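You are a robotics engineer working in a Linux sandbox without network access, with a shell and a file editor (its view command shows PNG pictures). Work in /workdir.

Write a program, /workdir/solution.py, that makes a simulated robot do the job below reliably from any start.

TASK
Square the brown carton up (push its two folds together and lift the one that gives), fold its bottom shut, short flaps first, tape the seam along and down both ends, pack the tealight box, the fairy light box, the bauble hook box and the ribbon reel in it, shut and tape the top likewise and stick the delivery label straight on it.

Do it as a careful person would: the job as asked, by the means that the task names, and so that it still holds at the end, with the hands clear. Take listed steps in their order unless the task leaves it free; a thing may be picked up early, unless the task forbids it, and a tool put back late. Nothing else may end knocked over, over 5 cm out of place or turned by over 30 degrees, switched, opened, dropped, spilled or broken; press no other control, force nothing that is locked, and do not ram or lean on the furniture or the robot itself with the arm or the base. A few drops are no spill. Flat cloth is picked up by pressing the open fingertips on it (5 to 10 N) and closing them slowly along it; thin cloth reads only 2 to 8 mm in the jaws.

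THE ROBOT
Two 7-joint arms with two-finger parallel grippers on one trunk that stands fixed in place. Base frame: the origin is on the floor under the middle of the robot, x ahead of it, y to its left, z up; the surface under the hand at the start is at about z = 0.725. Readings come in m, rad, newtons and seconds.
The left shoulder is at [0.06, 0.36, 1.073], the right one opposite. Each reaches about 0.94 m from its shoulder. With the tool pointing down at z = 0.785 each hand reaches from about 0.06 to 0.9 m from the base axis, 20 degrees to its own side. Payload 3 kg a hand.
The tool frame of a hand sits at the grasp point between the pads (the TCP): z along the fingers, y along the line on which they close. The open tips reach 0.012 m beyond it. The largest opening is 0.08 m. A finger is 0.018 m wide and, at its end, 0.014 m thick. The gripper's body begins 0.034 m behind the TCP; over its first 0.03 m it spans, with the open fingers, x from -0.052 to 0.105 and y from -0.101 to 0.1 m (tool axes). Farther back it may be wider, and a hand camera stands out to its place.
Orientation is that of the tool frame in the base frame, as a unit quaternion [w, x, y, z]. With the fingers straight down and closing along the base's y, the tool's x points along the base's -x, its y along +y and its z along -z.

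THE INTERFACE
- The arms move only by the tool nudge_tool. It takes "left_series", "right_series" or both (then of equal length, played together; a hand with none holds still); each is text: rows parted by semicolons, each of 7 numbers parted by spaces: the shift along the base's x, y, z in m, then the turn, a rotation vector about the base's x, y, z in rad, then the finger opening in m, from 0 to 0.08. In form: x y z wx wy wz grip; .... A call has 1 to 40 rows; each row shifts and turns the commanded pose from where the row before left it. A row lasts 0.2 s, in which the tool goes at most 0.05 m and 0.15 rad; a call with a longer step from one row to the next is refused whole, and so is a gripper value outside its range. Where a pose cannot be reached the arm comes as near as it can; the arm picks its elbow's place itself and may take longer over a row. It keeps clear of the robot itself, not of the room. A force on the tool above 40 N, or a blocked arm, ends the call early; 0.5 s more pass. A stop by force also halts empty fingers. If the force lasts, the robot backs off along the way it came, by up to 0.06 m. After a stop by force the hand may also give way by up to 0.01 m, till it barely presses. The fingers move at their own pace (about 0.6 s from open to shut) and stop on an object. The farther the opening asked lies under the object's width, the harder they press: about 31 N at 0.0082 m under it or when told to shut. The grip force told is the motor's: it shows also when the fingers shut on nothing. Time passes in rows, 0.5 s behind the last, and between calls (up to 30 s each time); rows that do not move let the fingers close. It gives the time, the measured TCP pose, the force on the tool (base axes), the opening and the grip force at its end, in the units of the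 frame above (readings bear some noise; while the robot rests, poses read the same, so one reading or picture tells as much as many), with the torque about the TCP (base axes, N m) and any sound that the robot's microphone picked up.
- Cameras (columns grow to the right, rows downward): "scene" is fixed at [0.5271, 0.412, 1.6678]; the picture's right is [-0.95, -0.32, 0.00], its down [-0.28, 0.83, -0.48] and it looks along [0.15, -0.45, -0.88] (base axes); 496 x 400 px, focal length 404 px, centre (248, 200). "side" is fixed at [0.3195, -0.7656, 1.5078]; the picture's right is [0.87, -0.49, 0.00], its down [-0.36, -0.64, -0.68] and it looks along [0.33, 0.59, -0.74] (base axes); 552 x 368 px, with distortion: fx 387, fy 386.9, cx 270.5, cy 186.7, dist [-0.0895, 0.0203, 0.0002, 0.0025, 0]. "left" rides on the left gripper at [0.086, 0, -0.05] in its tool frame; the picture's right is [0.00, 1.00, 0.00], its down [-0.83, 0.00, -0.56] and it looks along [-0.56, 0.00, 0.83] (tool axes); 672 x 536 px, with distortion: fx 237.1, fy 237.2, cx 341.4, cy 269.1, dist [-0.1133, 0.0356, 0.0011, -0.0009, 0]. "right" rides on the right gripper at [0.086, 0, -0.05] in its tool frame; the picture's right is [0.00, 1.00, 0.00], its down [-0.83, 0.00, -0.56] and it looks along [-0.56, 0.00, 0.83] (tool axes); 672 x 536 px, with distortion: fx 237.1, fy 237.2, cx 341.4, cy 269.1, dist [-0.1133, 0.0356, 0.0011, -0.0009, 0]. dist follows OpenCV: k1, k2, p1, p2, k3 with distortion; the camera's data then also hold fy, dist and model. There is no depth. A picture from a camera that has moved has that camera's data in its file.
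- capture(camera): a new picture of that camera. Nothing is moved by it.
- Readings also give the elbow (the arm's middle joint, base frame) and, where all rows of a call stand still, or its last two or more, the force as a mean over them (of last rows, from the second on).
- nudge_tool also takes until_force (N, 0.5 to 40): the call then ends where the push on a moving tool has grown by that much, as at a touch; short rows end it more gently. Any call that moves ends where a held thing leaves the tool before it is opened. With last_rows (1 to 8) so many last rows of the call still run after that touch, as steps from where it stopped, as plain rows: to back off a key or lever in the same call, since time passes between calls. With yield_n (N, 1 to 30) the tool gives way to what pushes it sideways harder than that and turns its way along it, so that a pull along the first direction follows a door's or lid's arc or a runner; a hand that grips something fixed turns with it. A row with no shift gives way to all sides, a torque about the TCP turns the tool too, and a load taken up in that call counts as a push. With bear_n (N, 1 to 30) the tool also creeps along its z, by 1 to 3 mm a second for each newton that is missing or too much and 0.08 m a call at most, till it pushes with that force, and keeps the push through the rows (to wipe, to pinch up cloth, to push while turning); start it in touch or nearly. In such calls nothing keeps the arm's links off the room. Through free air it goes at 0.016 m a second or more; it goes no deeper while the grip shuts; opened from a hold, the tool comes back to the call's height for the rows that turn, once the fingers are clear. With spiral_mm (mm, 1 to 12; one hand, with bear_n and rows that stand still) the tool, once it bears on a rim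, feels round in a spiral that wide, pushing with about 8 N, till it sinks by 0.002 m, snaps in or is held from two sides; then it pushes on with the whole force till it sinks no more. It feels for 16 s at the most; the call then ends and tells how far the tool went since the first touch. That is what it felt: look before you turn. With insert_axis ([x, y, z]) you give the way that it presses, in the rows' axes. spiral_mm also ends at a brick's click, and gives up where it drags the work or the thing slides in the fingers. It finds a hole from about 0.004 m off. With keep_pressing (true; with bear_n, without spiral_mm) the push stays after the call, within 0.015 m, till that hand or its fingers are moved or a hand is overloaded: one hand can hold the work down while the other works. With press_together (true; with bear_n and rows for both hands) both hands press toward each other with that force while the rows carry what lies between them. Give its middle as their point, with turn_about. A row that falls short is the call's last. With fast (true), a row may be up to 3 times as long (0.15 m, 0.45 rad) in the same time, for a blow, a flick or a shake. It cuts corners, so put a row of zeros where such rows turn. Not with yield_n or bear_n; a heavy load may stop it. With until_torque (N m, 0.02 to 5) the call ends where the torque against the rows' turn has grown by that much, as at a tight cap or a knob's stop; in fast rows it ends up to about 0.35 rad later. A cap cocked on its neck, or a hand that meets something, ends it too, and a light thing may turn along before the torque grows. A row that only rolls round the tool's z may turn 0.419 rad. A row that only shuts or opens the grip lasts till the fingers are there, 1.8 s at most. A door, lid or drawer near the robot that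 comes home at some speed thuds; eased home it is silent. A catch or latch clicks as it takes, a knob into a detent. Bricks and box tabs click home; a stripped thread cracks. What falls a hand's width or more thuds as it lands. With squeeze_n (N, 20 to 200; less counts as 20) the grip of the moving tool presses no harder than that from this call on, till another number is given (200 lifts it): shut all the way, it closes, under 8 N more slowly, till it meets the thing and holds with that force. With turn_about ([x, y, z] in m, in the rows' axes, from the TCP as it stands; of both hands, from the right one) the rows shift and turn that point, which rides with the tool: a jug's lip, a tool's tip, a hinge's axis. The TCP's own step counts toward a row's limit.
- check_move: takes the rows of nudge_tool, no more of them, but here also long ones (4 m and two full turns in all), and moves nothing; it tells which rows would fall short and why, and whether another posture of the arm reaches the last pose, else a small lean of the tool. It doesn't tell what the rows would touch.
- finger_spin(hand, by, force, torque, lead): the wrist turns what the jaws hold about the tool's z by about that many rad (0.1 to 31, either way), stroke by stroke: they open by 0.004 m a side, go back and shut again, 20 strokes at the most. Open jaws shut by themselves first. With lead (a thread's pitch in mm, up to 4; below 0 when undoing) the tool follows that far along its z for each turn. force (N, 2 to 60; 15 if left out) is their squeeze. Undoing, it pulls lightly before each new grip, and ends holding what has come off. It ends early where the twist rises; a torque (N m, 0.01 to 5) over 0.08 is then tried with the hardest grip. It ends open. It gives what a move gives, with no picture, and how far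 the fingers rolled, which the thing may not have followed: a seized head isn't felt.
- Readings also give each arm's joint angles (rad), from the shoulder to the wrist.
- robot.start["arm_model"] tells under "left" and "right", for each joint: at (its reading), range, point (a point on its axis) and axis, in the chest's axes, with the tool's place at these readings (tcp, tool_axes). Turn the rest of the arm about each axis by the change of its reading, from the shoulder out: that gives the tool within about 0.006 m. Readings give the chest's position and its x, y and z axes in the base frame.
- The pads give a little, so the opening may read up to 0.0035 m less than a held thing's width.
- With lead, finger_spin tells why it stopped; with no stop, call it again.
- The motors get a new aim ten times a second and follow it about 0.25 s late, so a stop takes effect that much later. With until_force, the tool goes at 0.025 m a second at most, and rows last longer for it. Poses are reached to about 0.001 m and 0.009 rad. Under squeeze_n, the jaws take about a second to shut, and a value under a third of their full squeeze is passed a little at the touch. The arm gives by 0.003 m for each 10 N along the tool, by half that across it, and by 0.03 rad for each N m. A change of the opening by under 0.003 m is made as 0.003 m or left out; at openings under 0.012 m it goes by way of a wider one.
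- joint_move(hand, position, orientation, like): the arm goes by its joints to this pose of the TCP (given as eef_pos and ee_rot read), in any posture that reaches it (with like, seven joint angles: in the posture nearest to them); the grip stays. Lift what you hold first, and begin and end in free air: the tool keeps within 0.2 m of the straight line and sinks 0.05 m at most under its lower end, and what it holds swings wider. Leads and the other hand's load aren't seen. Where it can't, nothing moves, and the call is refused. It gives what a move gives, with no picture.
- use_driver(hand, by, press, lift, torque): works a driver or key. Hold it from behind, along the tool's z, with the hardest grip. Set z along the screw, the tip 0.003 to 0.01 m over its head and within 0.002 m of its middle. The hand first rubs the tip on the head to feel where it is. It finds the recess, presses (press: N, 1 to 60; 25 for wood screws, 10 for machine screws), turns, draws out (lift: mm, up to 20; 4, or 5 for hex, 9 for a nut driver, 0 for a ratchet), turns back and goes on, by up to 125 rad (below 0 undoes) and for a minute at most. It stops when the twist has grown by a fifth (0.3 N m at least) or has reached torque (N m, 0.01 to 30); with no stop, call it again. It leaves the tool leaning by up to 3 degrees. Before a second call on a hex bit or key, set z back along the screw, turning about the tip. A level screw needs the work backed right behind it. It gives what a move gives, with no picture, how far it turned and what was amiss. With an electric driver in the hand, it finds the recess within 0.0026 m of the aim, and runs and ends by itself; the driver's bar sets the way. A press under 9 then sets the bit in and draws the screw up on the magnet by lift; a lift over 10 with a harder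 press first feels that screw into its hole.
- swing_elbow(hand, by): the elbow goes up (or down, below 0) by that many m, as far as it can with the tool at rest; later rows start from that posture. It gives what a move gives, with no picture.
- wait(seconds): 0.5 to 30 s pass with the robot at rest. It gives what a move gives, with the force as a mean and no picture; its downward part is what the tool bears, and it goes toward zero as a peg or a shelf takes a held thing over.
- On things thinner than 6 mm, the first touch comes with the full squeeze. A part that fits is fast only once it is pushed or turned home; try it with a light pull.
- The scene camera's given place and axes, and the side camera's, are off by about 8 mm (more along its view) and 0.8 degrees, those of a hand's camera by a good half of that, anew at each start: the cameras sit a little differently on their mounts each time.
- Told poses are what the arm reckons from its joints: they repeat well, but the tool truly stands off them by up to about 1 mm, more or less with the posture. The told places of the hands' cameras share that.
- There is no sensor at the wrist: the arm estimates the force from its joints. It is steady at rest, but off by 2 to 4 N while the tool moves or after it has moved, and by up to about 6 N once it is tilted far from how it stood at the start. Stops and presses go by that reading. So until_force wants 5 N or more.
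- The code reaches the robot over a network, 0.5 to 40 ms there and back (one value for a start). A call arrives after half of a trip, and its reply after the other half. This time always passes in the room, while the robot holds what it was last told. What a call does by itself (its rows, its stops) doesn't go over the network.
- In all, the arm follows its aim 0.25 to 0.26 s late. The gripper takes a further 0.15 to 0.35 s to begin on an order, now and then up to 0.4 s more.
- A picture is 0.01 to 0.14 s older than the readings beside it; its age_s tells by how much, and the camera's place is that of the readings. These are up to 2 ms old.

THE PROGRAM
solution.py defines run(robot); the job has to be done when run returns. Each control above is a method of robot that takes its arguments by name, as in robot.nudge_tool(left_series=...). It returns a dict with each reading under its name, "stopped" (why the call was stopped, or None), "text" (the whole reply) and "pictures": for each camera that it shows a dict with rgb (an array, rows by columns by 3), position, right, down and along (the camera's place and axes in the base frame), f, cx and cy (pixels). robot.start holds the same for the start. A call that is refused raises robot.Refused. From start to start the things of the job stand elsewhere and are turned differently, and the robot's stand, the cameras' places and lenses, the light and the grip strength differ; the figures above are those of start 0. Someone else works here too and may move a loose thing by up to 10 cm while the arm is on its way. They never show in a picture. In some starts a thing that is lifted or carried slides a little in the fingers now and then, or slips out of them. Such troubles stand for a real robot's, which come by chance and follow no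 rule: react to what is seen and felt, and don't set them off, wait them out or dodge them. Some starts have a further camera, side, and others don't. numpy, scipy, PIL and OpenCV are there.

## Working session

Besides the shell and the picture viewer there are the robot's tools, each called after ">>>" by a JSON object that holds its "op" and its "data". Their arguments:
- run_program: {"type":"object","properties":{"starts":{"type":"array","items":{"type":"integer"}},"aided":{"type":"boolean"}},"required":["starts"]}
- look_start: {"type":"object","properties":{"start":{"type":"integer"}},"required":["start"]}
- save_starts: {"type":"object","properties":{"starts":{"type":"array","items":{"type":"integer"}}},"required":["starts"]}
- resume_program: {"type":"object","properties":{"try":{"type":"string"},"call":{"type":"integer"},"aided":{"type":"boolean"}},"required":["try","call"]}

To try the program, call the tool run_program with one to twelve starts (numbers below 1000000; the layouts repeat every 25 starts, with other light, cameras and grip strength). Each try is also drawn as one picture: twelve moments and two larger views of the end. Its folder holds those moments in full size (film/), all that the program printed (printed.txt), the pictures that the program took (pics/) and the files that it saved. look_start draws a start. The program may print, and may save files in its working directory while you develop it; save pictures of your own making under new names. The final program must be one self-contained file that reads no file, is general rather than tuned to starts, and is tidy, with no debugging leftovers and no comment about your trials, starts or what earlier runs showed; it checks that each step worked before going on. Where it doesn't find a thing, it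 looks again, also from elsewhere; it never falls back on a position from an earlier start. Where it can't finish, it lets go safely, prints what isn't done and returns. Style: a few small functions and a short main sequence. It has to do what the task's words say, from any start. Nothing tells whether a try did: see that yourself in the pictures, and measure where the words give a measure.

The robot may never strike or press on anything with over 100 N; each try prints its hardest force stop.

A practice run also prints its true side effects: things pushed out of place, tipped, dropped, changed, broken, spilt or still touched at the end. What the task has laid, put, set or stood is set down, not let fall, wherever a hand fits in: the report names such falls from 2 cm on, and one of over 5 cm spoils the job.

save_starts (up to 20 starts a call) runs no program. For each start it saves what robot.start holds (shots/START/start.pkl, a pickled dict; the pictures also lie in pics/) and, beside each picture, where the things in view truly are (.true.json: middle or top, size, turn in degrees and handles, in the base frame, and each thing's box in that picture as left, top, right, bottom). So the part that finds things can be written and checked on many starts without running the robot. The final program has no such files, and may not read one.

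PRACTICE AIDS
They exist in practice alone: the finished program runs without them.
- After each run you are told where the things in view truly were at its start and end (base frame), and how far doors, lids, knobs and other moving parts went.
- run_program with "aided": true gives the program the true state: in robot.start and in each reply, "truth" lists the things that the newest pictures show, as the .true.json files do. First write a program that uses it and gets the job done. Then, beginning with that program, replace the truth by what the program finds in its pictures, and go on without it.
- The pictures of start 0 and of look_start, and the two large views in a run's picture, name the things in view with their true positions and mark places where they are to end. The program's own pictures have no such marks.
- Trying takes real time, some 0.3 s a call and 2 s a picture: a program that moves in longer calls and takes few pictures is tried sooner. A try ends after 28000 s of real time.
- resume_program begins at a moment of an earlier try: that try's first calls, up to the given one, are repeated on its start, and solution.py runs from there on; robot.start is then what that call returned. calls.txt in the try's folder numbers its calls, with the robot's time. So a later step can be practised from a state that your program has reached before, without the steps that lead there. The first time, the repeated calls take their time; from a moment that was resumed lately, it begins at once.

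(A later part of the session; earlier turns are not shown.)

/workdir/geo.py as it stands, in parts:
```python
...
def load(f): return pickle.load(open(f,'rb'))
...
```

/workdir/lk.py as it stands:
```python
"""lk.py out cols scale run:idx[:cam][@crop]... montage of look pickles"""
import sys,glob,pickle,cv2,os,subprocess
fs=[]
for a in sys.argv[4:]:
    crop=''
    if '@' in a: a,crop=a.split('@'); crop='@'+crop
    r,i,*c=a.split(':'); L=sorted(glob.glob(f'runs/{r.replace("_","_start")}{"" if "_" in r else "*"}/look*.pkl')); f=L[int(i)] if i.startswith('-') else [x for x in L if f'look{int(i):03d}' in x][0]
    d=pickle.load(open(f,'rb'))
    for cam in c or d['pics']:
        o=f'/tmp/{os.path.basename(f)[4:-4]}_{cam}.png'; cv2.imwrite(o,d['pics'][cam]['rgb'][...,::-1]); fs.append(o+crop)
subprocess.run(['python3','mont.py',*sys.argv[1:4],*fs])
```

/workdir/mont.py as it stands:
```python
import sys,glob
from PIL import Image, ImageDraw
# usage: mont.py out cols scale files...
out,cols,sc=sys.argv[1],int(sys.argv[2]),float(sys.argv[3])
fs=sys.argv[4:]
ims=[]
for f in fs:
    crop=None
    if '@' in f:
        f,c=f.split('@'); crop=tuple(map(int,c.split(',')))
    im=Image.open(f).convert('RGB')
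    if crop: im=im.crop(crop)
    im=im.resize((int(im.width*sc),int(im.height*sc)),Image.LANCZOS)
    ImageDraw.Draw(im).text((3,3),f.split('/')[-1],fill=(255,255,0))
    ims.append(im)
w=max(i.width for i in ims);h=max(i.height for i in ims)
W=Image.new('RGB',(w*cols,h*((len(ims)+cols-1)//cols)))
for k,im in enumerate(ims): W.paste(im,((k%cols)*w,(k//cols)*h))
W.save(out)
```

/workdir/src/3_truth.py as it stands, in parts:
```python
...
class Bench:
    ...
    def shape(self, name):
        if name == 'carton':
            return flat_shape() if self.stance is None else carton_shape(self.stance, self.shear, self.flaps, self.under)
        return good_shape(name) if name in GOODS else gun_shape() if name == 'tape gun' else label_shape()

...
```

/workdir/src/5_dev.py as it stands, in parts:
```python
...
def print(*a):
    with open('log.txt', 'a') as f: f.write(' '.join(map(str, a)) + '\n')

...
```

```bash
cd /workdir && for s in 2 4 6 8 10 13 17 19 21 22 23; do echo "#### $s"; grep -E "roll \(|gun gripped|== .* tape|steady|pressed" runs/050_start$s/log.txt | sed -E 's/\(([-0-9.]{1,7})[0-9]*,/(\1,/; s/heard: //g; s/rip, //g; s/, rip//g' | cut -c1-110; done
```

```text
#### 2
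== 7 tape  call 104 t=204.9
   gun gripped 0.0221 23.2 centre [-0.0403  0.0173  0.0156] droop 19.1 twist 10.2
   pressed [-0.6  0.3 16.4]
   roll (0.11850, -0.05, 10) [ 3.5 -1.6 -5.1] -0.72 0.0221 
   roll (0.11850, 0, 10) [ 3.  -2.1 -2.9] -0.54 0.0223 
   roll (0.0985, 0.007, -5) [ 0.4 -1.6  6.9] 0.03 0.0221 rip
   roll (0.07350, 0.007, -15) [ 0.6 -2.4  6.7] -0.32 0.0221 rip
   steady [-4.1 -0.1 12.2]
   roll (-0.1055, 0.008, -20) [0.3 0.4 5.7] -0.51 0.0221 rip
   roll (-0.1185, -0.004, -50) [-5.2 -1.6 -5.7] 0.61 0.0223 
   roll (-0.1185, -0.05, -50) [-3.9 -1.4 -5.4] 0.26 0.0225 
   roll (-0.1225, -0.05, -30) [-7.8 -0.2 -0.1] 0.75 0.0228 snap
   roll (-0.1635, -0.05, -30) [-1.4 -2.  -5.2] 0.02 0.0225 
== 18 tape  call 347 t=569.6
   gun gripped 0.0221 23.1 centre [-0.0462  0.0176  0.0178] droop 20.0 twist 10.8
   pressed [-2.1 -1.2 14.7]
   roll (0.11850, -0.05, 10) [ 2.6 -1.7 -5.5] -0.7 0.0223 rip
   roll (0.11850, 0, 10) [ 3.8 -2.4 -4. ] -0.59 0.0223 
   roll (0.0985, 0.007, -5) [ 3.9 -2.4 -2.5] -0.84 0.0239 snap
   roll (0.07350, 0.007, -15) [ 2.8 -2.   0. ] -0.75 0.0255 
   steady [-2.  -4.8 14.7]
   roll (-0.1055, 0.008, -20) [-0.5 -2.9  0. ] -0.49 0.0274 ripsnap
   roll (-0.1185, -0.004, -50) [-1.3 -1.   3.1] -1.06 0.0244 
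   roll (-0.1185, -0.05, -50) [-3.7  0.6  7.9] -1.34 0.0311 
   roll (-0.1225, -0.05, -30) [-0.9 -1.4  7.8] -1.85 0.0361 
   roll (-0.1635, -0.05, -30) [-0.6 -1.4  4.7] -1.85 0.0363 
#### 4
== 7 tape  call 122 t=222.8
   gun gripped 0.0218 30.5 centre [-0.0428  0.0173  0.0156] droop 18.6 twist 9.9
   pressed [-1.6  1.4 16.5]
   roll (0.11850, -0.05, 10) [ 4.4  1.5 -4.8] -0.53 0.0218 
   roll (0.11850, 0, 10) [ 3.   1.8 -5.6] -0.63 0.0218 rip
   roll (0.0985, 0.007, -5) [4.1 1.3 1.2] -0.84 0.0229 rip
   roll (0.07350, 0.007, -15) [0.8 1.  4.4] -0.29 0.0244 
   steady [-2.7  2.1 12. ]
   roll (-0.1055, 0.008, -20) [1.1 2.1 2.5] -0.4 0.0237 rip
   roll (-0.1185, -0.004, -50) [-5.2  3.7 -4.6] 1.15 0.0222 rip
   roll (-0.1185, -0.05, -50) [-5.3  3.8 -4.9] 0.93 0.0226 rip
   roll (-0.1225, -0.05, -30) [-12.1   3.1   4.1] 0.96 0.0226 snap
   roll (-0.1635, -0.05, -30) [-0.9  2.9 -4.3] 0.44 0.0218 
#### 6
== 7 tape  call 141 t=259.1
   gun gripped 0.0219 44.8 centre [-0.0431  0.0169  0.0148] droop 18.3 twist 10.3
   pressed [-0.4  0.2 17.3]
   roll (0.11850, -0.05, 10) [ 6.2 -0.6 -1.9] -0.93 0.0219 
   roll (0.11850, 0, 10) [ 4.9 -1.6 -5.4] -1.21 0.022 rip
   roll (0.0985, 0.007, -5) [5.4 0.1 0. ] -1.43 0.0228 rip
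   roll (0.07350, 0.007, -15) [ 0.4 -1.   7.5] -0.74 0.0234 
   steady [-1.7  0.8  9.3]
   roll (-0.1055, 0.008, -20) [-0.5 -2.   7.8] -0.71 0.023 riprip
   roll (-0.1185, -0.004, -50) [-6.2  1.1 -3.1] 0.98 0.0219 rip
   roll (-0.1185, -0.05, -50) [-5.  -0.6 -3.6] 0.97 0.0219 rip
   roll (-0.1225, -0.05, -30) [-9.7  0.2  1.7] 1.05 0.0219 snap
   roll (-0.1635, -0.05, -30) [ 0.9  2.  -4. ] 0.27 0.0219 
== 18 tape  call 384 t=652.0
   gun gripped 0.0219 44.9 centre [-0.0393  0.0172  0.0147] droop 18.6 twist 10.5
   pressed [-2.7  2.2 21.3]
   roll (0.11850, -0.05, 10) [ 2.4 -0.8 -3.3] -0.66 0.0219 rip
   roll (0.11850, 0, 10) [ 3.  -1.6 -4.1] -0.76 0.0219 snap
   roll (0.0985, 0.007, -5) [1.  0.3 9. ] -0.14 0.0219 rip
   roll (0.07350, 0.007, -15) [ 0.1 -1.7 10.7] -0.54 0.0219 rip
   steady [-5.5  1.7 10.9]
   roll (-0.1055, 0.008, -20) [-0.2 -0.8  9.1] -0.48 0.0219 rip
   roll (-0.1185, -0.004, -50) [-8.8  1.6 -3.2] 1.16 0.0219 rip
   roll (-0.1185, -0.05, -50) [-6.6  1.3 -3.9] 1.14 0.022 snap
   roll (-0.1225, -0.05, -30) [-11.1   0.4   2.7] 1.09 0.022 snap
   roll (-0.1635, -0.05, -30) [-2.5  1.3 -3.9] -0.03 0.022 
#### 8
== 7 tape  call 113 t=214.2
   gun gripped 0.0218 35.7 centre [-0.0421  0.0163  0.0156] droop 18.7 twist 10.1
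   pressed [-3.3  1.8 13.9]
   roll (0.11850, -0.05, 10) [ 5.1  0.4 -2.6] -1.31 0.022 
   roll (0.11850, 0, 10) [ 3.1 -0.8 -2.9] -1.24 0.022 rip
   roll (0.0985, 0.007, -5) [ 7.4 -0.6  6.8] -1.52 0.0226 rip
   roll (0.07350, 0.007, -15) [ 1.2 -1.   8.3] -0.8 0.0226 rip
   steady [-3.6 -0.7  8.5]
   roll (-0.1055, 0.008, -20) [-0.2  0.2  6. ] -0.73 0.0226 rip
   roll (-0.1185, -0.004, -50) [-7.6  0.  -1.4] 0.56 0.022 rip
   roll (-0.1185, -0.05, -50) [-6.3  0.  -2.2] 0.37 0.022 rip
   roll (-0.1225, -0.05, -30) [-11.4  -1.1   1.8] 0.49 0.022 snap
   roll (-0.1635, -0.05, -30) [-2.7 -0.3 -3. ] -0.23 0.022 
== 18 tape  call 354 t=599.5
   gun gripped 0.0218 36.2 centre [-0.0448  0.0162  0.0182] droop 19.9 twist 9.9
   pressed [-3.9  2.8 14.5]
   roll (0.11850, -0.05, 10) [ 5.4 -0.6 -2.4] -1.32 0.022 rip
   roll (0.11850, 0, 10) [ 3.7 -1.2 -2.6] -1.12 0.022 snap
   roll (0.0985, 0.007, -5) [ 5.5 -0.3  9.5] -1.26 0.0226 rip
   roll (0.07350, 0.007, -15) [-0.1 -1.5 10.3] -1.09 0.0244 
   steady [-3.5  0.1  7. ]
   roll (-0.1055, 0.008, -20) [-0.1 -1.3  8.5] -0.76 0.0242 rip
   roll (-0.1185, -0.004, -50) [-8.6 -0.8 -1.5] 0.61 0.022 rip
   roll (-0.1185, -0.05, -50) [-6.1  1.  -2.1] 0.49 0.0222 snap
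   roll (-0.1225, -0.05, -30) [-13.   -0.5   5.7] 0.75 0.0224 snap
   roll (-0.1635, -0.05, -30) [-1.4  0.5 -4.4] -0.38 0.0218 
#### 10
== 7 tape  call 140 t=256.2
   gun gripped 0.022 33.0 centre [-0.0385  0.018   0.0136] droop 18.3 twist 11.1
   pressed [-1.8  1.9 17.8]
   roll (0.11850, -0.05, 10) [ 5.5  0.1 -4.1] -0.67 0.022 rip
   roll (0.11850, 0, 10) [ 5.3 -0.9 -4.1] -0.37 0.022 rip
   roll (0.0985, 0.007, -5) [ 1.6 -1.2  4.1] 0.05 0.022 rip
   roll (0.07350, 0.007, -15) [ 4.7 -2.   4.8] -0.2 0.022 rip
   steady [-3.   0.8 10.5]
   roll (-0.1055, 0.008, -20) [ 1.6 -1.4  5.7] -0.42 0.022 rip
   roll (-0.1185, -0.004, -50) [-1.3 -1.3 -2.1] 0.97 0.022 rip
   roll (-0.1185, -0.05, -50) [-3.  -1.3 -0.1] 0.97 0.022 rip
   roll (-0.1225, -0.05, -30) [-8.4 -0.6 -0.7] 0.55 0.022 snap
   roll (-0.1635, -0.05, -30) [ 0.6 -1.9 -4.8] 0.02 0.022 
#### 13
== 7 tape  call 104 t=208.0
   gun gripped 0.0221 26.1 centre [-0.0411  0.0185  0.0152] droop 18.7 twist 10.7
   pressed [-3.2  0.9 15.5]
   roll (0.11850, -0.05, 10) [ 6.3  0.3 -4.9] -0.85 0.0221 
   roll (0.11850, 0, 10) [ 3.9  0.4 -5.8] -0.77 0.0221 rip
   roll (0.0985, 0.007, -5) [ 5.6  0.3 -0.1] -0.93 0.0228 rip
   roll (0.07350, 0.007, -15) [ 1.8 -0.4  3.3] -0.4 0.0248 
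   steady [-2.4  0.1 12.5]
   roll (-0.1055, 0.008, -20) [1.9 0.1 2.8] -0.56 0.0244 rip
   roll (-0.1185, -0.004, -50) [-5.3  1.2 -4.6] 0.8 0.0224 rip
   roll (-0.1185, -0.05, -50) [-3.8  2.2 -2. ] 0.76 0.0224 rip
   roll (-0.1225, -0.05, -30) [-9.5 -0.9  3.3] 0.66 0.0228 snap
   roll (-0.1635, -0.05, -30) [ 0.1  0.6 -4.3] 0.26 0.0228 
#### 17
== 7 tape  call 104 t=207.4
   gun gripped 0.022 36.1 centre [-0.0402  0.018   0.015 ] droop 18.6 twist 11.2
   pressed [-4.8  0.7 13. ]
   roll (0.11850, -0.05, 10) [ 5.5 -0.7 -1.9] -0.77 0.022 
   roll (0.11850, 0, 10) [ 4.4 -0.3 -2.2] -0.69 0.022 rip
   roll (0.0985, 0.007, -5) [ 2.  -0.8  9.5] 0.07 0.022 rip
   roll (0.07350, 0.007, -15) [0.6 0.  9.1] -0.42 0.022 rip
   steady [-2.2  3.8 10.7]
   roll (-0.1055, 0.008, -20) [ 1.7 -0.5  9.3] -0.48 0.022 rip
   roll (-0.1185, -0.004, -50) [-7.3 -0.5 -2.2] 0.93 0.022 rip
   roll (-0.1185, -0.05, -50) [-4.3  0.5 -1. ] 0.91 0.022 rip
   roll (-0.1225, -0.05, -30) [-11.8   1.    4.7] 0.99 0.022 snap
   roll (-0.1635, -0.05, -30) [-0.7 -1.  -1.2] 0.12 0.022 
== 18 tape  call 362 t=611.7
   gun gripped 0.022 36.4 centre [-0.0394  0.0171  0.0169] droop 19.8 twist 10.1
   pressed [-2.7  3.5 11.9]
   roll (0.11850, -0.05, 10) [ 4.2 -2.2 -2.5] -0.55 0.022 rip
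   roll (0.11850, 0, 10) [-0.1 -1.1 -0.8] -0.55 0.022 rip
   roll (0.0985, 0.007, -5) [-0.2 -1.   8.9] 0.07 0.022 rip
   roll (0.07350, 0.007, -15) [ 1.4 -1.7  7.5] -0.2 0.022 rip
   steady [-2.4  3.4 10.1]
   roll (-0.1055, 0.008, -20) [ 1.6 -1.9  8.7] -0.29 0.022 rip
   roll (-0.1185, -0.004, -50) [-6.2 -0.1 -1.3] 1.04 0.022 rip
   roll (-0.1185, -0.05, -50) [-5.7  0.4 -0.8] 0.96 0.0223 snap
   roll (-0.1225, -0.05, -30) [-9.6 -0.3  3.2] 0.87 0.0223 snap
   roll (-0.1635, -0.05, -30) [ 0.6 -1.6 -2.3] 0.09 0.022 
#### 19
== 7 tape  call 122 t=226.9
   gun gripped 0.022 25.2 centre [-0.0423  0.0177  0.0165] droop 19.1 twist 10.5
   pressed [-2.6  0.4 13.6]
   roll (0.11850, -0.05, 10) [ 4.7 -1.5 -4.9] -0.82 0.022 
   roll (0.11850, 0, 10) [ 1.5 -0.2 -6.1] -0.8 0.0222 rip
   roll (0.0985, 0.007, -5) [ 5.   0.5 -1.7] -0.96 0.0235 rip
   roll (0.07350, 0.007, -15) [1.1 0.3 4.2] -0.46 0.025 
   steady [-2.6  0.5  7.4]
   roll (-0.1055, 0.008, -20) [1.2 0.4 2. ] -0.34 0.0245 rip
   roll (-0.1185, -0.004, -50) [-2.3  1.7 -4.9] 0.57 0.0225 rip
   roll (-0.1185, -0.05, -50) [-3.2  1.5 -4.1] 0.61 0.0225 
   roll (-0.1225, -0.05, -30) [-10.1   3.4  -0.7] 0.61 0.0227 snap
   roll (-0.1635, -0.05, -30) [ 1.4  1.  -5.5] 0.05 0.0225 
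#### 21
== 7 tape  call 140 t=249.6
   gun gripped 0.022 26.1 centre [-0.0416  0.0166  0.0152] droop 18.6 twist 10.2
   pressed [-0.6  0.3 14.5]
   roll (0.11850, -0.05, 10) [ 3.3 -1.8 -3.8] -0.83 0.022 
   roll (0.11850, 0, 10) [ 2.7 -2.2 -1.4] -0.53 0.022 rip
   roll (0.0985, 0.007, -5) [ 2.2 -3.   7. ] 0.07 0.022 rip
   roll (0.07350, 0.007, -15) [-0.3 -1.4  8.6] -0.61 0.022 rip
   steady [-3.5 -0.5  8.9]
   roll (-0.1055, 0.008, -20) [-1.3 -1.7  6.8] -0.79 0.022 rip
   roll (-0.1185, -0.004, -50) [-5.3 -0.9 -3.3] 0.79 0.022 rip
   roll (-0.1185, -0.05, -50) [-4.8 -0.6 -4.4] 0.65 0.022 
   roll (-0.1225, -0.05, -30) [-7.7  0.3 -0.5] 0.54 0.0224 snap
   roll (-0.1635, -0.05, -30) [ 0.5 -2.9 -3.5] 0.08 0.0224 
== 18 tape  call 362 t=613.0
   gun gripped 0.022 25.9 centre [-0.0433  0.0173  0.0188] droop 19.7 twist 10.4
   pressed [-1.9  2.3 15.3]
   roll (0.11850, -0.05, 10) [ 3.6 -4.  -5.5] -0.73 0.0224 rip
   roll (0.11850, 0, 10) [ 0.8 -3.4 -7. ] -0.75 0.0224 snap
   roll (0.0985, 0.007, -5) [ 2.8 -3.7 -2. ] -0.96 0.0236 rip
   roll (0.07350, 0.007, -15) [-1.1 -2.4  5.5] -0.36 0.0247 
   steady [-3.7  1.5  7. ]
   roll (-0.1055, 0.008, -20) [-0.5 -3.6  2.1] -0.5 0.0236 rip
   roll (-0.1185, -0.004, -50) [-6.3 -3.  -3.7] 0.76 0.0224 rip
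   roll (-0.1185, -0.05, -50) [-5.8 -2.4 -5.2] 0.64 0.0224 
   roll (-0.1225, -0.05, -30) [-7.7 -2.4  0.8] 0.85 0.0224 snap
   roll (-0.1635, -0.05, -30) [-2.3 -3.  -5.3] 0.02 0.0224 
#### 22
== 7 tape  call 122 t=237.0
   gun gripped 0.0219 39.2 centre [-0.0406  0.0175  0.0142] droop 18.3 twist 10.7
   pressed [-3.4  0.6 15.5]
   roll (0.11850, -0.05, 10) [ 7.8 -1.3 -3.9] -0.78 0.0219 
   roll (0.11850, 0, 10) [ 7.6 -0.8 -5.2] -0.64 0.0219 rip
   roll (0.0985, 0.007, -5) [ 3.4 -1.6  7.4] 0.47 0.0219 rip
   roll (0.07350, 0.007, -15) [ 4.4 -0.9  7.3] 0.08 0.0219 rip
   steady [-4.2  2.2 12.2]
   roll (-0.1055, 0.008, -20) [ 4.3 -0.1  7.4] -0.23 0.0219 rip
   roll (-0.1185, -0.004, -50) [-4.3  0.7 -4. ] 1.16 0.0219 rip
   roll (-0.1185, -0.05, -50) [-3.2  0.9 -3.2] 1.1 0.0219 rip
   roll (-0.1225, -0.05, -30) [-6.3  0.9 -0.8] 1.08 0.0219 snap
   roll (-0.1635, -0.05, -30) [ 2.4 -0.1 -4.6] 0.41 0.0219 
== 18 tape  call 381 t=648.2
   gun gripped 0.0219 39.0 centre [-0.0451  0.0176  0.0183] droop 20.1 twist 10.7
   pressed [-4.9  2.8 17.2]
   roll (0.11850, -0.05, 10) [ 9.5 -1.2 -3.8] -0.75 0.0219 rip
   roll (0.11850, 0, 10) [ 7.5 -1.8 -5.6] -0.74 0.0221 snap
   roll (0.0985, 0.007, -5) [10.4 -1.   5.7] -1.07 0.023 rip
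   roll (0.07350, 0.007, -15) [ 7.5 -1.4  4.5] -0.82 0.0247 
   steady [-3.7  3.5 12.1]
   roll (-0.1055, 0.008, -20) [ 3.6 -1.3  5.6] -0.29 0.0245 rip
   roll (-0.1185, -0.004, -50) [-4.3  1.2 -3.5] 1.39 0.0219 rip
   roll (-0.1185, -0.05, -50) [-3.1  1.2 -2.7] 1.11 0.0221 snap
   roll (-0.1225, -0.05, -30) [-9.9  0.9  2.4] 1.22 0.0223 snap
   roll (-0.1635, -0.05, -30) [ 3.1  0.  -3.9] 0.3 0.0219 
#### 23
== 7 tape  call 104 t=209.7
   gun gripped 0.0219 34.9 centre [-0.0395  0.0169  0.0155] droop 19.4 twist 10.3
   pressed [-0.8  0.4 16. ]
   roll (0.11850, -0.05, 10) [ 7.4  2.5 -5.9] -0.42 0.0219 rip
   roll (0.11850, 0, 10) [ 6.   1.4 -5.4] -0.48 0.0219 
   roll (0.0985, 0.007, -5) [4.6 2.5 3.1] 0.11 0.0219 snap
   roll (0.07350, 0.007, -15) [5.2 3.  3.9] -0.24 0.0219 rip
   steady [-3.9  1.9  9.6]
   roll (-0.1055, 0.008, -20) [4.1 3.  3.2] -0.4 0.0219 rip
   roll (-0.1185, -0.004, -50) [-1.4  4.  -6.3] 1.0 0.0221 rip
   roll (-0.1185, -0.05, -50) [-1.4  2.2 -6.7] 0.85 0.0222 rip
   roll (-0.1225, -0.05, -30) [-6.6  3.5 -1.4] 0.94 0.0222 snap
   roll (-0.1635, -0.05, -30) [ 3.6  3.6 -7.3] 0.22 0.0219 
```

```bash
cd /workdir && python3 lk.py /tmp/a.png 3 1.0 050_6:71:right 050_6:72:right 050_6:73:right 050_6:76 && ls runs/050_start6/film runs/050_start6/pics | head -30; cat runs/050_start6/printed.txt | head
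```

```text
runs/050_start6/film:
00_0s.png
01_102s.png
02_346s.png
03_458s.png
04_526s.png
05_558s.png
06_614s.png
07_674s.png
08_742s.png
09_761s.png
10_789s.png
11_833s.png

runs/050_start6/pics:
000_left.json
000_left.png
000_right.json
000_right.png
000_scene.json
000_scene.png
000_side.json
000_side.png
002_left.json
002_left.png
003_right.json
003_right.png
004_scene.json
004_scene.png
006_left.json
```

View /tmp/a.png

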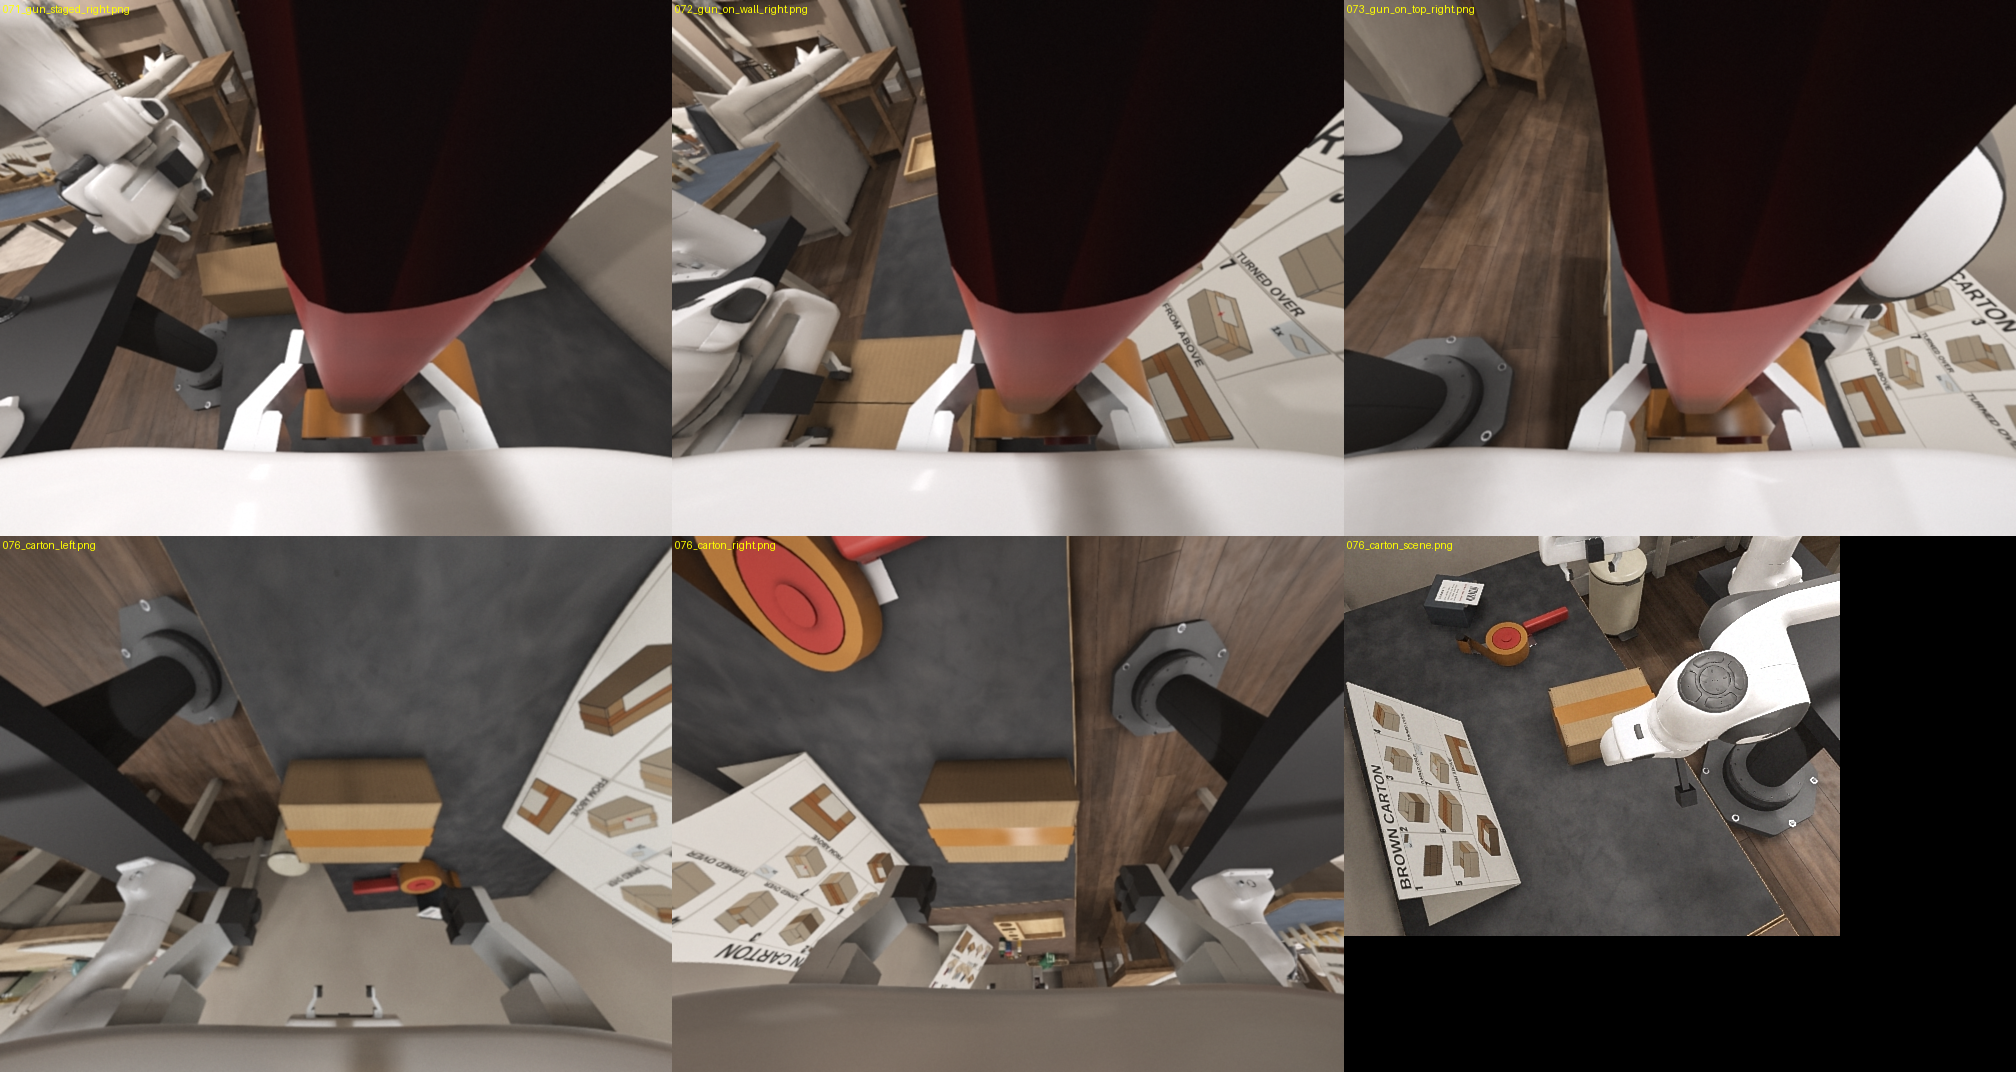

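```bash
cd /workdir && cat mont.py; python3 - <<'P'
import cv2,glob
for s in (6,8,17,21,22):
    im=cv2.imread(f'runs/050_start{s}/film.png'); print(s,im.shape, [cv2.imread(f).shape for f in sorted(glob.glob(f'runs/050_start{s}/film/*'))[-1:]])
P
```

```text
import sys,glob
from PIL import Image, ImageDraw
# usage: mont.py out cols scale files...
out,cols,sc=sys.argv[1],int(sys.argv[2]),float(sys.argv[3])
fs=sys.argv[4:]
ims=[]
for f in fs:
    crop=None
    if '@' in f:
        f,c=f.split('@'); crop=tuple(map(int,c.split(',')))
    im=Image.open(f).convert('RGB')
    if crop: im=im.crop(crop)
    im=im.resize((int(im.width*sc),int(im.height*sc)),Image.LANCZOS)
    ImageDraw.Draw(im).text((3,3),f.split('/')[-1],fill=(255,255,0))
    ims.append(im)
w=max(i.width for i in ims);h=max(i.height for i in ims)
W=Image.new('RGB',(w*cols,h*((len(ims)+cols-1)//cols)))
for k,im in enumerate(ims): W.paste(im,((k%cols)*w,(k//cols)*h))
W.save(out)
6 (1000, 1280, 3) [(400, 640, 3)]
8 (1000, 1280, 3) [(400, 640, 3)]
17 (1000, 1280, 3) [(400, 640, 3)]
21 (1000, 1280, 3) [(400, 640, 3)]
22 (1000, 1280, 3) [(400, 640, 3)]
```

```bash
cd /workdir && python3 - <<'P'
import cv2,glob,numpy as np
ims=[cv2.imread(sorted(glob.glob(f'runs/050_start{s}/film/*'))[-1]) for s in (6,8,17,21,22,2)]
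h=max(i.shape[0] for i in ims); w=max(i.shape[1] for i in ims)
ims=[cv2.copyMakeBorder(i,0,h-i.shape[0],0,w-i.shape[1],0) for i in ims]
cv2.imwrite('/tmp/a.png',np.vstack([np.hstack(ims[:3]),np.hstack(ims[3:])]))
P
```

```text
(no output)
```

View /tmp/a.png

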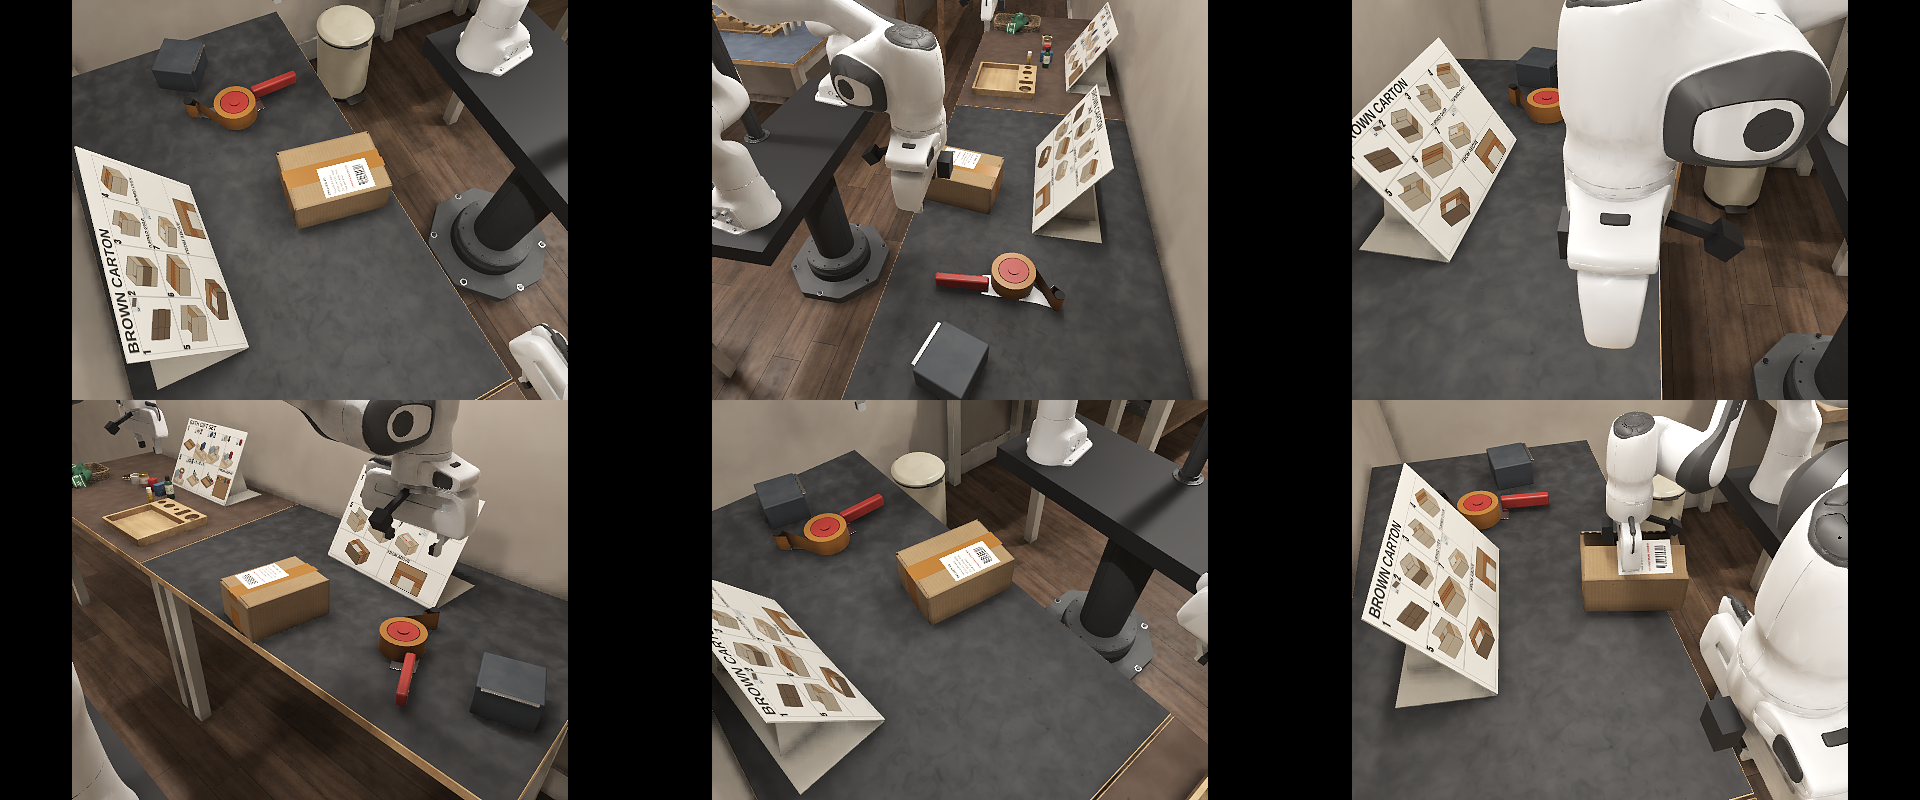

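```bash
cd /workdir && python3 mont.py /tmp/a.png 3 4 $(ls runs/050_start21/film/* | tail -1)@200,140,350,260 $(ls runs/050_start22/film/* | tail -1)@240,110,390,230 $(ls runs/050_start6/film/* | tail -1)@260,120,410,240
```

```text
(no output)
```

View /tmp/a.png

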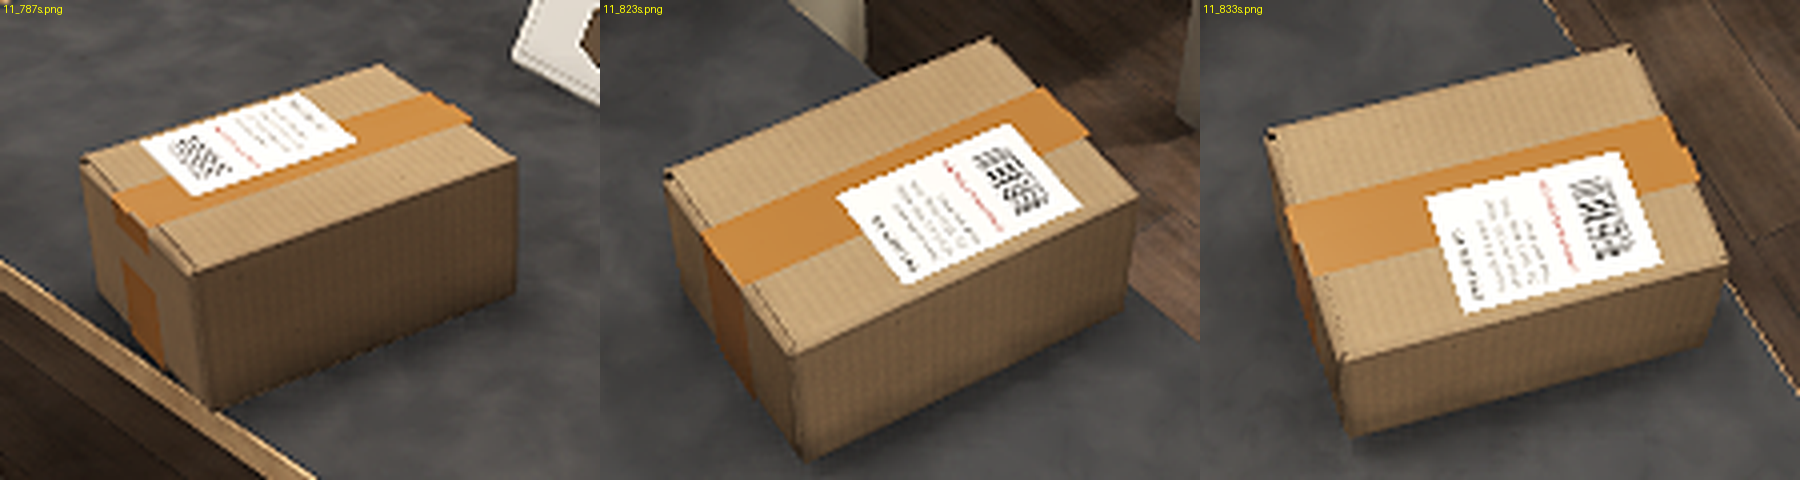

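```bash
cd /workdir && cat src/5_x.py; for s in 2 21 6 17; do grep -E "roll \(" runs/050_start$s/log.txt | sed -E 's/\(([-0-9.]{1,7})[0-9]*,/(\1,/; s/heard: / |/g' | cut -c1-130; echo; done; python3 - <<'P'
import pickle,glob
for f in sorted(glob.glob('runs/050_start2/look*gun*.pkl')):
    d=pickle.load(open(f,'rb')); print(f.split('/')[-1], d['truth'].get('red tape gun'))
d=pickle.load(open(sorted(glob.glob('runs/050_start6/look*.pkl'))[-1],'rb'))
print(list(d['truth']))
P
```

```text
import base64, pickle, re
RESUME = None
def run(robot):
    np.set_printoptions(suppress=True, linewidth=200)
    if 'left_eef_pos' not in robot.start: robot.start = robot.wait(seconds=0.5)
    bench = Bench(robot); arms = bench.arms
    st = pickle.loads(base64.b64decode(RESUME))
    arms.goal = {h: Pose(*g) for h, g in st.pop('goal').items()}; bench.__dict__.update(st)
    spot = bench.spot['carton']
    V = {'35/0': (aim(0,35,180), aim(180), 0, 0),
         '30@135/0': (aim(0,30,135), aim(180), 0, 0), '25/15@-90': (aim(0,25,180), aim(180,15,-90), 0, 0), '30@135/15@-90': (aim(0,30,135), aim(180,15,-90), 0, 0),
         '20@110/18@-90': (aim(0,20,110), aim(180,18,-90), 0, 0),
         'side20 open': (from_side(1,20), from_side(-1,20), .047, .047)}
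    for name, (RL, RR, ol, orr) in V.items():
        def P(s, d, z=1.0): return tip((-s * (d + (ol if s > 0 else orr)), 0, z), RL if s > 0 else RR, 0.08 if (ol if s > 0 else orr) else 0)
        arms.move(spot, left=[shifted(P(1, .15), .05 * Y)], right=[shifted(P(-1, .13), -.05 * Y)])
        ds = np.arange(0.10, 0.035, -0.01)
        try: arms.move(spot, **{h: [P(s, d) for d in ds] for h, s in SIDE.items()}, step=0.025)
        except Trouble as e: print('  ', str(e)[:80])
        print(name, [seen_from(spot, arms.pose(h).p + TIP * arms.pose(h).R[:, 2]).round(3) for h in SIDE], arms.readings['left_elbow'], arms.readings['right_elbow'])
        arms.move(**{h: [shifted(arms.goal[h], vec(-.06 * s, .03 * s, 0))] for h, s in SIDE.items()})
   roll (0.11850, -0.05, 10) [ 3.5 -1.6 -5.1] -0.72 0.0221 
   roll (0.11850, 0, 10) [ 3.  -2.1 -2.9] -0.54 0.0223 
   roll (0.0985, 0.007, -5) [ 0.4 -1.6  6.9] 0.03 0.0221  |rip
   roll (0.07350, 0.007, -15) [ 0.6 -2.4  6.7] -0.32 0.0221  |rip, rip
   roll (-0.1055, 0.008, -20) [0.3 0.4 5.7] -0.51 0.0221  |rip, rip, rip, rip
   roll (-0.1185, -0.004, -50) [-5.2 -1.6 -5.7] 0.61 0.0223 
   roll (-0.1185, -0.05, -50) [-3.9 -1.4 -5.4] 0.26 0.0225 
   roll (-0.1225, -0.05, -30) [-7.8 -0.2 -0.1] 0.75 0.0228  |snap
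   roll (-0.1635, -0.05, -30) [-1.4 -2.  -5.2] 0.02 0.0225 
   roll (0.11850, -0.05, 10) [ 2.6 -1.7 -5.5] -0.7 0.0223  |rip
   roll (0.11850, 0, 10) [ 3.8 -2.4 -4. ] -0.59 0.0223 
   roll (0.0985, 0.007, -5) [ 3.9 -2.4 -2.5] -0.84 0.0239  |snap, rip, rip, rip
   roll (0.07350, 0.007, -15) [ 2.8 -2.   0. ] -0.75 0.0255 
   roll (-0.1055, 0.008, -20) [-0.5 -2.9  0. ] -0.49 0.0274  |rip |rip, snap
   roll (-0.1185, -0.004, -50) [-1.3 -1.   3.1] -1.06 0.0244 
   roll (-0.1185, -0.05, -50) [-3.7  0.6  7.9] -1.34 0.0311 
   roll (-0.1225, -0.05, -30) [-0.9 -1.4  7.8] -1.85 0.0361 
   roll (-0.1635, -0.05, -30) [-0.6 -1.4  4.7] -1.85 0.0363 

   roll (0.11850, -0.05, 10) [ 3.3 -1.8 -3.8] -0.83 0.022 
   roll (0.11850, 0, 10) [ 2.7 -2.2 -1.4] -0.53 0.022  |rip, rip
   roll (0.0985, 0.007, -5) [ 2.2 -3.   7. ] 0.07 0.022  |rip
   roll (0.07350, 0.007, -15) [-0.3 -1.4  8.6] -0.61 0.022  |rip
   roll (-0.1055, 0.008, -20) [-1.3 -1.7  6.8] -0.79 0.022  |rip, rip, rip, rip
   roll (-0.1185, -0.004, -50) [-5.3 -0.9 -3.3] 0.79 0.022  |rip
   roll (-0.1185, -0.05, -50) [-4.8 -0.6 -4.4] 0.65 0.022 
   roll (-0.1225, -0.05, -30) [-7.7  0.3 -0.5] 0.54 0.0224  |snap
   roll (-0.1635, -0.05, -30) [ 0.5 -2.9 -3.5] 0.08 0.0224 
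   roll (0.11850, -0.05, 10) [ 3.6 -4.  -5.5] -0.73 0.0224  |rip
   roll (0.11850, 0, 10) [ 0.8 -3.4 -7. ] -0.75 0.0224  |snap, rip, rip
   roll (0.0985, 0.007, -5) [ 2.8 -3.7 -2. ] -0.96 0.0236  |rip
   roll (0.07350, 0.007, -15) [-1.1 -2.4  5.5] -0.36 0.0247 
   roll (-0.1055, 0.008, -20) [-0.5 -3.6  2.1] -0.5 0.0236  |rip, rip, rip, rip
   roll (-0.1185, -0.004, -50) [-6.3 -3.  -3.7] 0.76 0.0224  |rip, rip
   roll (-0.1185, -0.05, -50) [-5.8 -2.4 -5.2] 0.64 0.0224 
   roll (-0.1225, -0.05, -30) [-7.7 -2.4  0.8] 0.85 0.0224  |snap
   roll (-0.1635, -0.05, -30) [-2.3 -3.  -5.3] 0.02 0.0224 

   roll (0.11850, -0.05, 10) [ 6.2 -0.6 -1.9] -0.93 0.0219 
   roll (0.11850, 0, 10) [ 4.9 -1.6 -5.4] -1.21 0.022  |rip, rip
   roll (0.0985, 0.007, -5) [5.4 0.1 0. ] -1.43 0.0228  |rip
   roll (0.07350, 0.007, -15) [ 0.4 -1.   7.5] -0.74 0.0234 
   roll (-0.1055, 0.008, -20) [-0.5 -2.   7.8] -0.71 0.023  |rip |rip, rip, rip, rip
   roll (-0.1185, -0.004, -50) [-6.2  1.1 -3.1] 0.98 0.0219  |rip, rip
   roll (-0.1185, -0.05, -50) [-5.  -0.6 -3.6] 0.97 0.0219  |rip
   roll (-0.1225, -0.05, -30) [-9.7  0.2  1.7] 1.05 0.0219  |snap
   roll (-0.1635, -0.05, -30) [ 0.9  2.  -4. ] 0.27 0.0219 
   roll (0.11850, -0.05, 10) [ 2.4 -0.8 -3.3] -0.66 0.0219  |rip
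   roll (0.11850, 0, 10) [ 3.  -1.6 -4.1] -0.76 0.0219  |snap, rip
   roll (0.0985, 0.007, -5) [1.  0.3 9. ] -0.14 0.0219  |rip
   roll (0.07350, 0.007, -15) [ 0.1 -1.7 10.7] -0.54 0.0219  |rip
   roll (-0.1055, 0.008, -20) [-0.2 -0.8  9.1] -0.48 0.0219  |rip, rip, rip, rip
   roll (-0.1185, -0.004, -50) [-8.8  1.6 -3.2] 1.16 0.0219  |rip
   roll (-0.1185, -0.05, -50) [-6.6  1.3 -3.9] 1.14 0.022  |rip, snap, rip
   roll (-0.1225, -0.05, -30) [-11.1   0.4   2.7] 1.09 0.022  |snap
   roll (-0.1635, -0.05, -30) [-2.5  1.3 -3.9] -0.03 0.022 

   roll (0.11850, -0.05, 10) [ 5.5 -0.7 -1.9] -0.77 0.022 
   roll (0.11850, 0, 10) [ 4.4 -0.3 -2.2] -0.69 0.022  |rip
   roll (0.0985, 0.007, -5) [ 2.  -0.8  9.5] 0.07 0.022  |rip
   roll (0.07350, 0.007, -15) [0.6 0.  9.1] -0.42 0.022  |rip
   roll (-0.1055, 0.008, -20) [ 1.7 -0.5  9.3] -0.48 0.022  |rip, rip, rip, rip
   roll (-0.1185, -0.004, -50) [-7.3 -0.5 -2.2] 0.93 0.022  |rip
   roll (-0.1185, -0.05, -50) [-4.3  0.5 -1. ] 0.91 0.022  |rip
   roll (-0.1225, -0.05, -30) [-11.8   1.    4.7] 0.99 0.022  |snap
   roll (-0.1635, -0.05, -30) [-0.7 -1.  -1.2] 0.12 0.022 
   roll (0.11850, -0.05, 10) [ 4.2 -2.2 -2.5] -0.55 0.022  |rip
   roll (0.11850, 0, 10) [-0.1 -1.1 -0.8] -0.55 0.022  |rip
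   roll (0.0985, 0.007, -5) [-0.2 -1.   8.9] 0.07 0.022  |rip
   roll (0.07350, 0.007, -15) [ 1.4 -1.7  7.5] -0.2 0.022  |rip
   roll (-0.1055, 0.008, -20) [ 1.6 -1.9  8.7] -0.29 0.022  |rip, rip, rip, rip
   roll (-0.1185, -0.004, -50) [-6.2 -0.1 -1.3] 1.04 0.022  |rip
   roll (-0.1185, -0.05, -50) [-5.7  0.4 -0.8] 0.96 0.0223  |rip, snap, rip
   roll (-0.1225, -0.05, -30) [-9.6 -0.3  3.2] 0.87 0.0223  |snap
   roll (-0.1635, -0.05, -30) [ 0.6 -1.6 -2.3] 0.09 0.022 

look016_tape_gun.pkl {'name': 'red tape gun', 'centre': [0.85, -0.466, 0.754], 'size': [0.307, 0.125, 0.058], 'yaw': -6.0, 'tilt': 0, 'foot_top_z': [0.725, 0.783], 'handles': [[0.755, -0.473, 0.754]]}
look017_gun_gripped.pkl {'name': 'red tape gun', 'centre': [0.849, -0.466, 0.754], 'size': [0.307, 0.125, 0.058], 'yaw': -6.0, 'tilt': 1, 'foot_top_z': [0.723, 0.786], 'handles': [[0.755, -0.473, 0.753]]}
look018_gun_lifted.pkl {'name': 'red tape gun', 'centre': [0.849, -0.467, 0.953], 'size': [0.307, 0.125, 0.058], 'yaw': -6.0, 'tilt': 1, 'foot_top_z': [0.921, 0.985], 'handles': [[0.754, -0.474, 0.952]]}
look020_gun_staged.pkl {'name': 'red tape gun', 'centre': [0.814, -0.424, 1.082], 'size': [0.307, 0.125, 0.058], 'yaw': 179.0, 'tilt': 89, 'foot_top_z': [0.92, 1.245], 'handles': [[0.813, -0.423, 1.177]]}
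look021_gun_on_wall.pkl {'name': 'red tape gun', 'centre': [0.834, -0.166, 1.033], 'size': [0.307, 0.125, 0.058], 'yaw': -178.0, 'tilt': 89, 'foot_top_z': [0.872, 1.194], 'handles': [[0.83, -0.163, 1.128]]}
look022_gun_on_top.pkl {'name': 'red tape gun', 'centre': [0.536, -0.128, 1.065], 'size': [0.307, 0.125, 0.058], 'yaw': -10.0, 'tilt': 89, 'foot_top_z': [0.899, 1.232], 'handles': [[0.487, -0.12, 1.146]]}
look023_gun_back.pkl {'name': 'red tape gun', 'centre': [0.851, -0.464, 0.783], 'size': [0.307, 0.125, 0.058], 'yaw': -6.0, 'tilt': 1, 'foot_top_z': [0.752, 0.813], 'handles': [[0.756, -0.472, 0.782]]}
look024_tape_gun.pkl {'name': 'red tape gun', 'centre': [0.851, -0.464, 0.754], 'size': [0.307, 0.125, 0.058], 'yaw': -6.0, 'tilt': 0, 'foot_top_z': [0.725, 0.783], 'handles': [[0.757, -0.472, 0.754]]}
look061_tape_gun.pkl {'name': 'red tape gun', 'centre': [0.851, -0.464, 0.754], 'size': [0.307, 0.125, 0.058], 'yaw': -6.0, 'tilt': 0, 'foot_top_z': [0.725, 0.783], 'handles': [[0.757, -0.472, 0.754]]}
look062_gun_gripped.pkl {'name': 'red tape gun', 'centre': [0.853, -0.461, 0.754], 'size': [0.307, 0.125, 0.058], 'yaw': -6.0, 'tilt': 0, 'foot_top_z': [0.725, 0.783], 'handles': [[0.758, -0.469, 0.754]]}
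look063_gun_lifted.pkl {'name': 'red tape gun', 'centre': [0.853, -0.46, 0.954], 'size': [0.307, 0.125, 0.058], 'yaw': -6.0, 'tilt': 0, 'foot_top_z': [0.924, 0.983], 'handles': [[0.758, -0.468, 0.954]]}
look065_gun_staged.pkl {'name': 'red tape gun', 'centre': [0.782, -0.423, 1.002], 'size': [0.307, 0.125, 0.058], 'yaw': 168.0, 'tilt': 90, 'foot_top_z': [0.841, 1.164], 'handles': [[0.78, -0.422, 1.098]]}
look066_gun_on_wall.pkl {'name': 'red tape gun', 'centre': [0.828, -0.167, 0.953], 'size': [0.307, 0.125, 0.058], 'yaw': 165.0, 'tilt': 90, 'foot_top_z': [0.793, 1.113], 'handles': [[0.822, -0.166, 1.048]]}
look067_gun_on_top.pkl {'name': 'red tape gun', 'centre': [0.552, -0.103, 0.986], 'size': [0.307, 0.125, 0.058], 'yaw': -15.0, 'tilt': 86, 'foot_top_z': [0.823, 1.149], 'handles': [[0.485, -0.086, 1.052]]}
look068_gun_back.pkl {'name': 'red tape gun', 'centre': [0.861, -0.463, 0.775], 'size': [0.307, 0.125, 0.058], 'yaw': -6.0, 'tilt': 8, 'foot_top_z': [0.726, 0.825], 'handles': [[0.767, -0.471, 0.788]]}
look069_tape_gun.pkl {'name': 'red tape gun', 'centre': [0.862, -0.463, 0.754], 'size': [0.307, 0.125, 0.058], 'yaw': -6.0, 'tilt': 0, 'foot_top_z': [0.725, 0.783], 'handles': [[0.768, -0.471, 0.754]]}
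['brown carton', 'tealight box', 'brown carton inside', 'bauble hook box', 'ribbon reel', 'delivery label', 'brown carton front top flap', 'brown carton back top flap', 'brown carton back wall', 'brown carton left top flap', 'brown carton right top flap', 'brown carton left wall', 'red tape gun', 'brown carton front bottom flap', 'brown carton back bottom flap', 'brown carton right wall']
```

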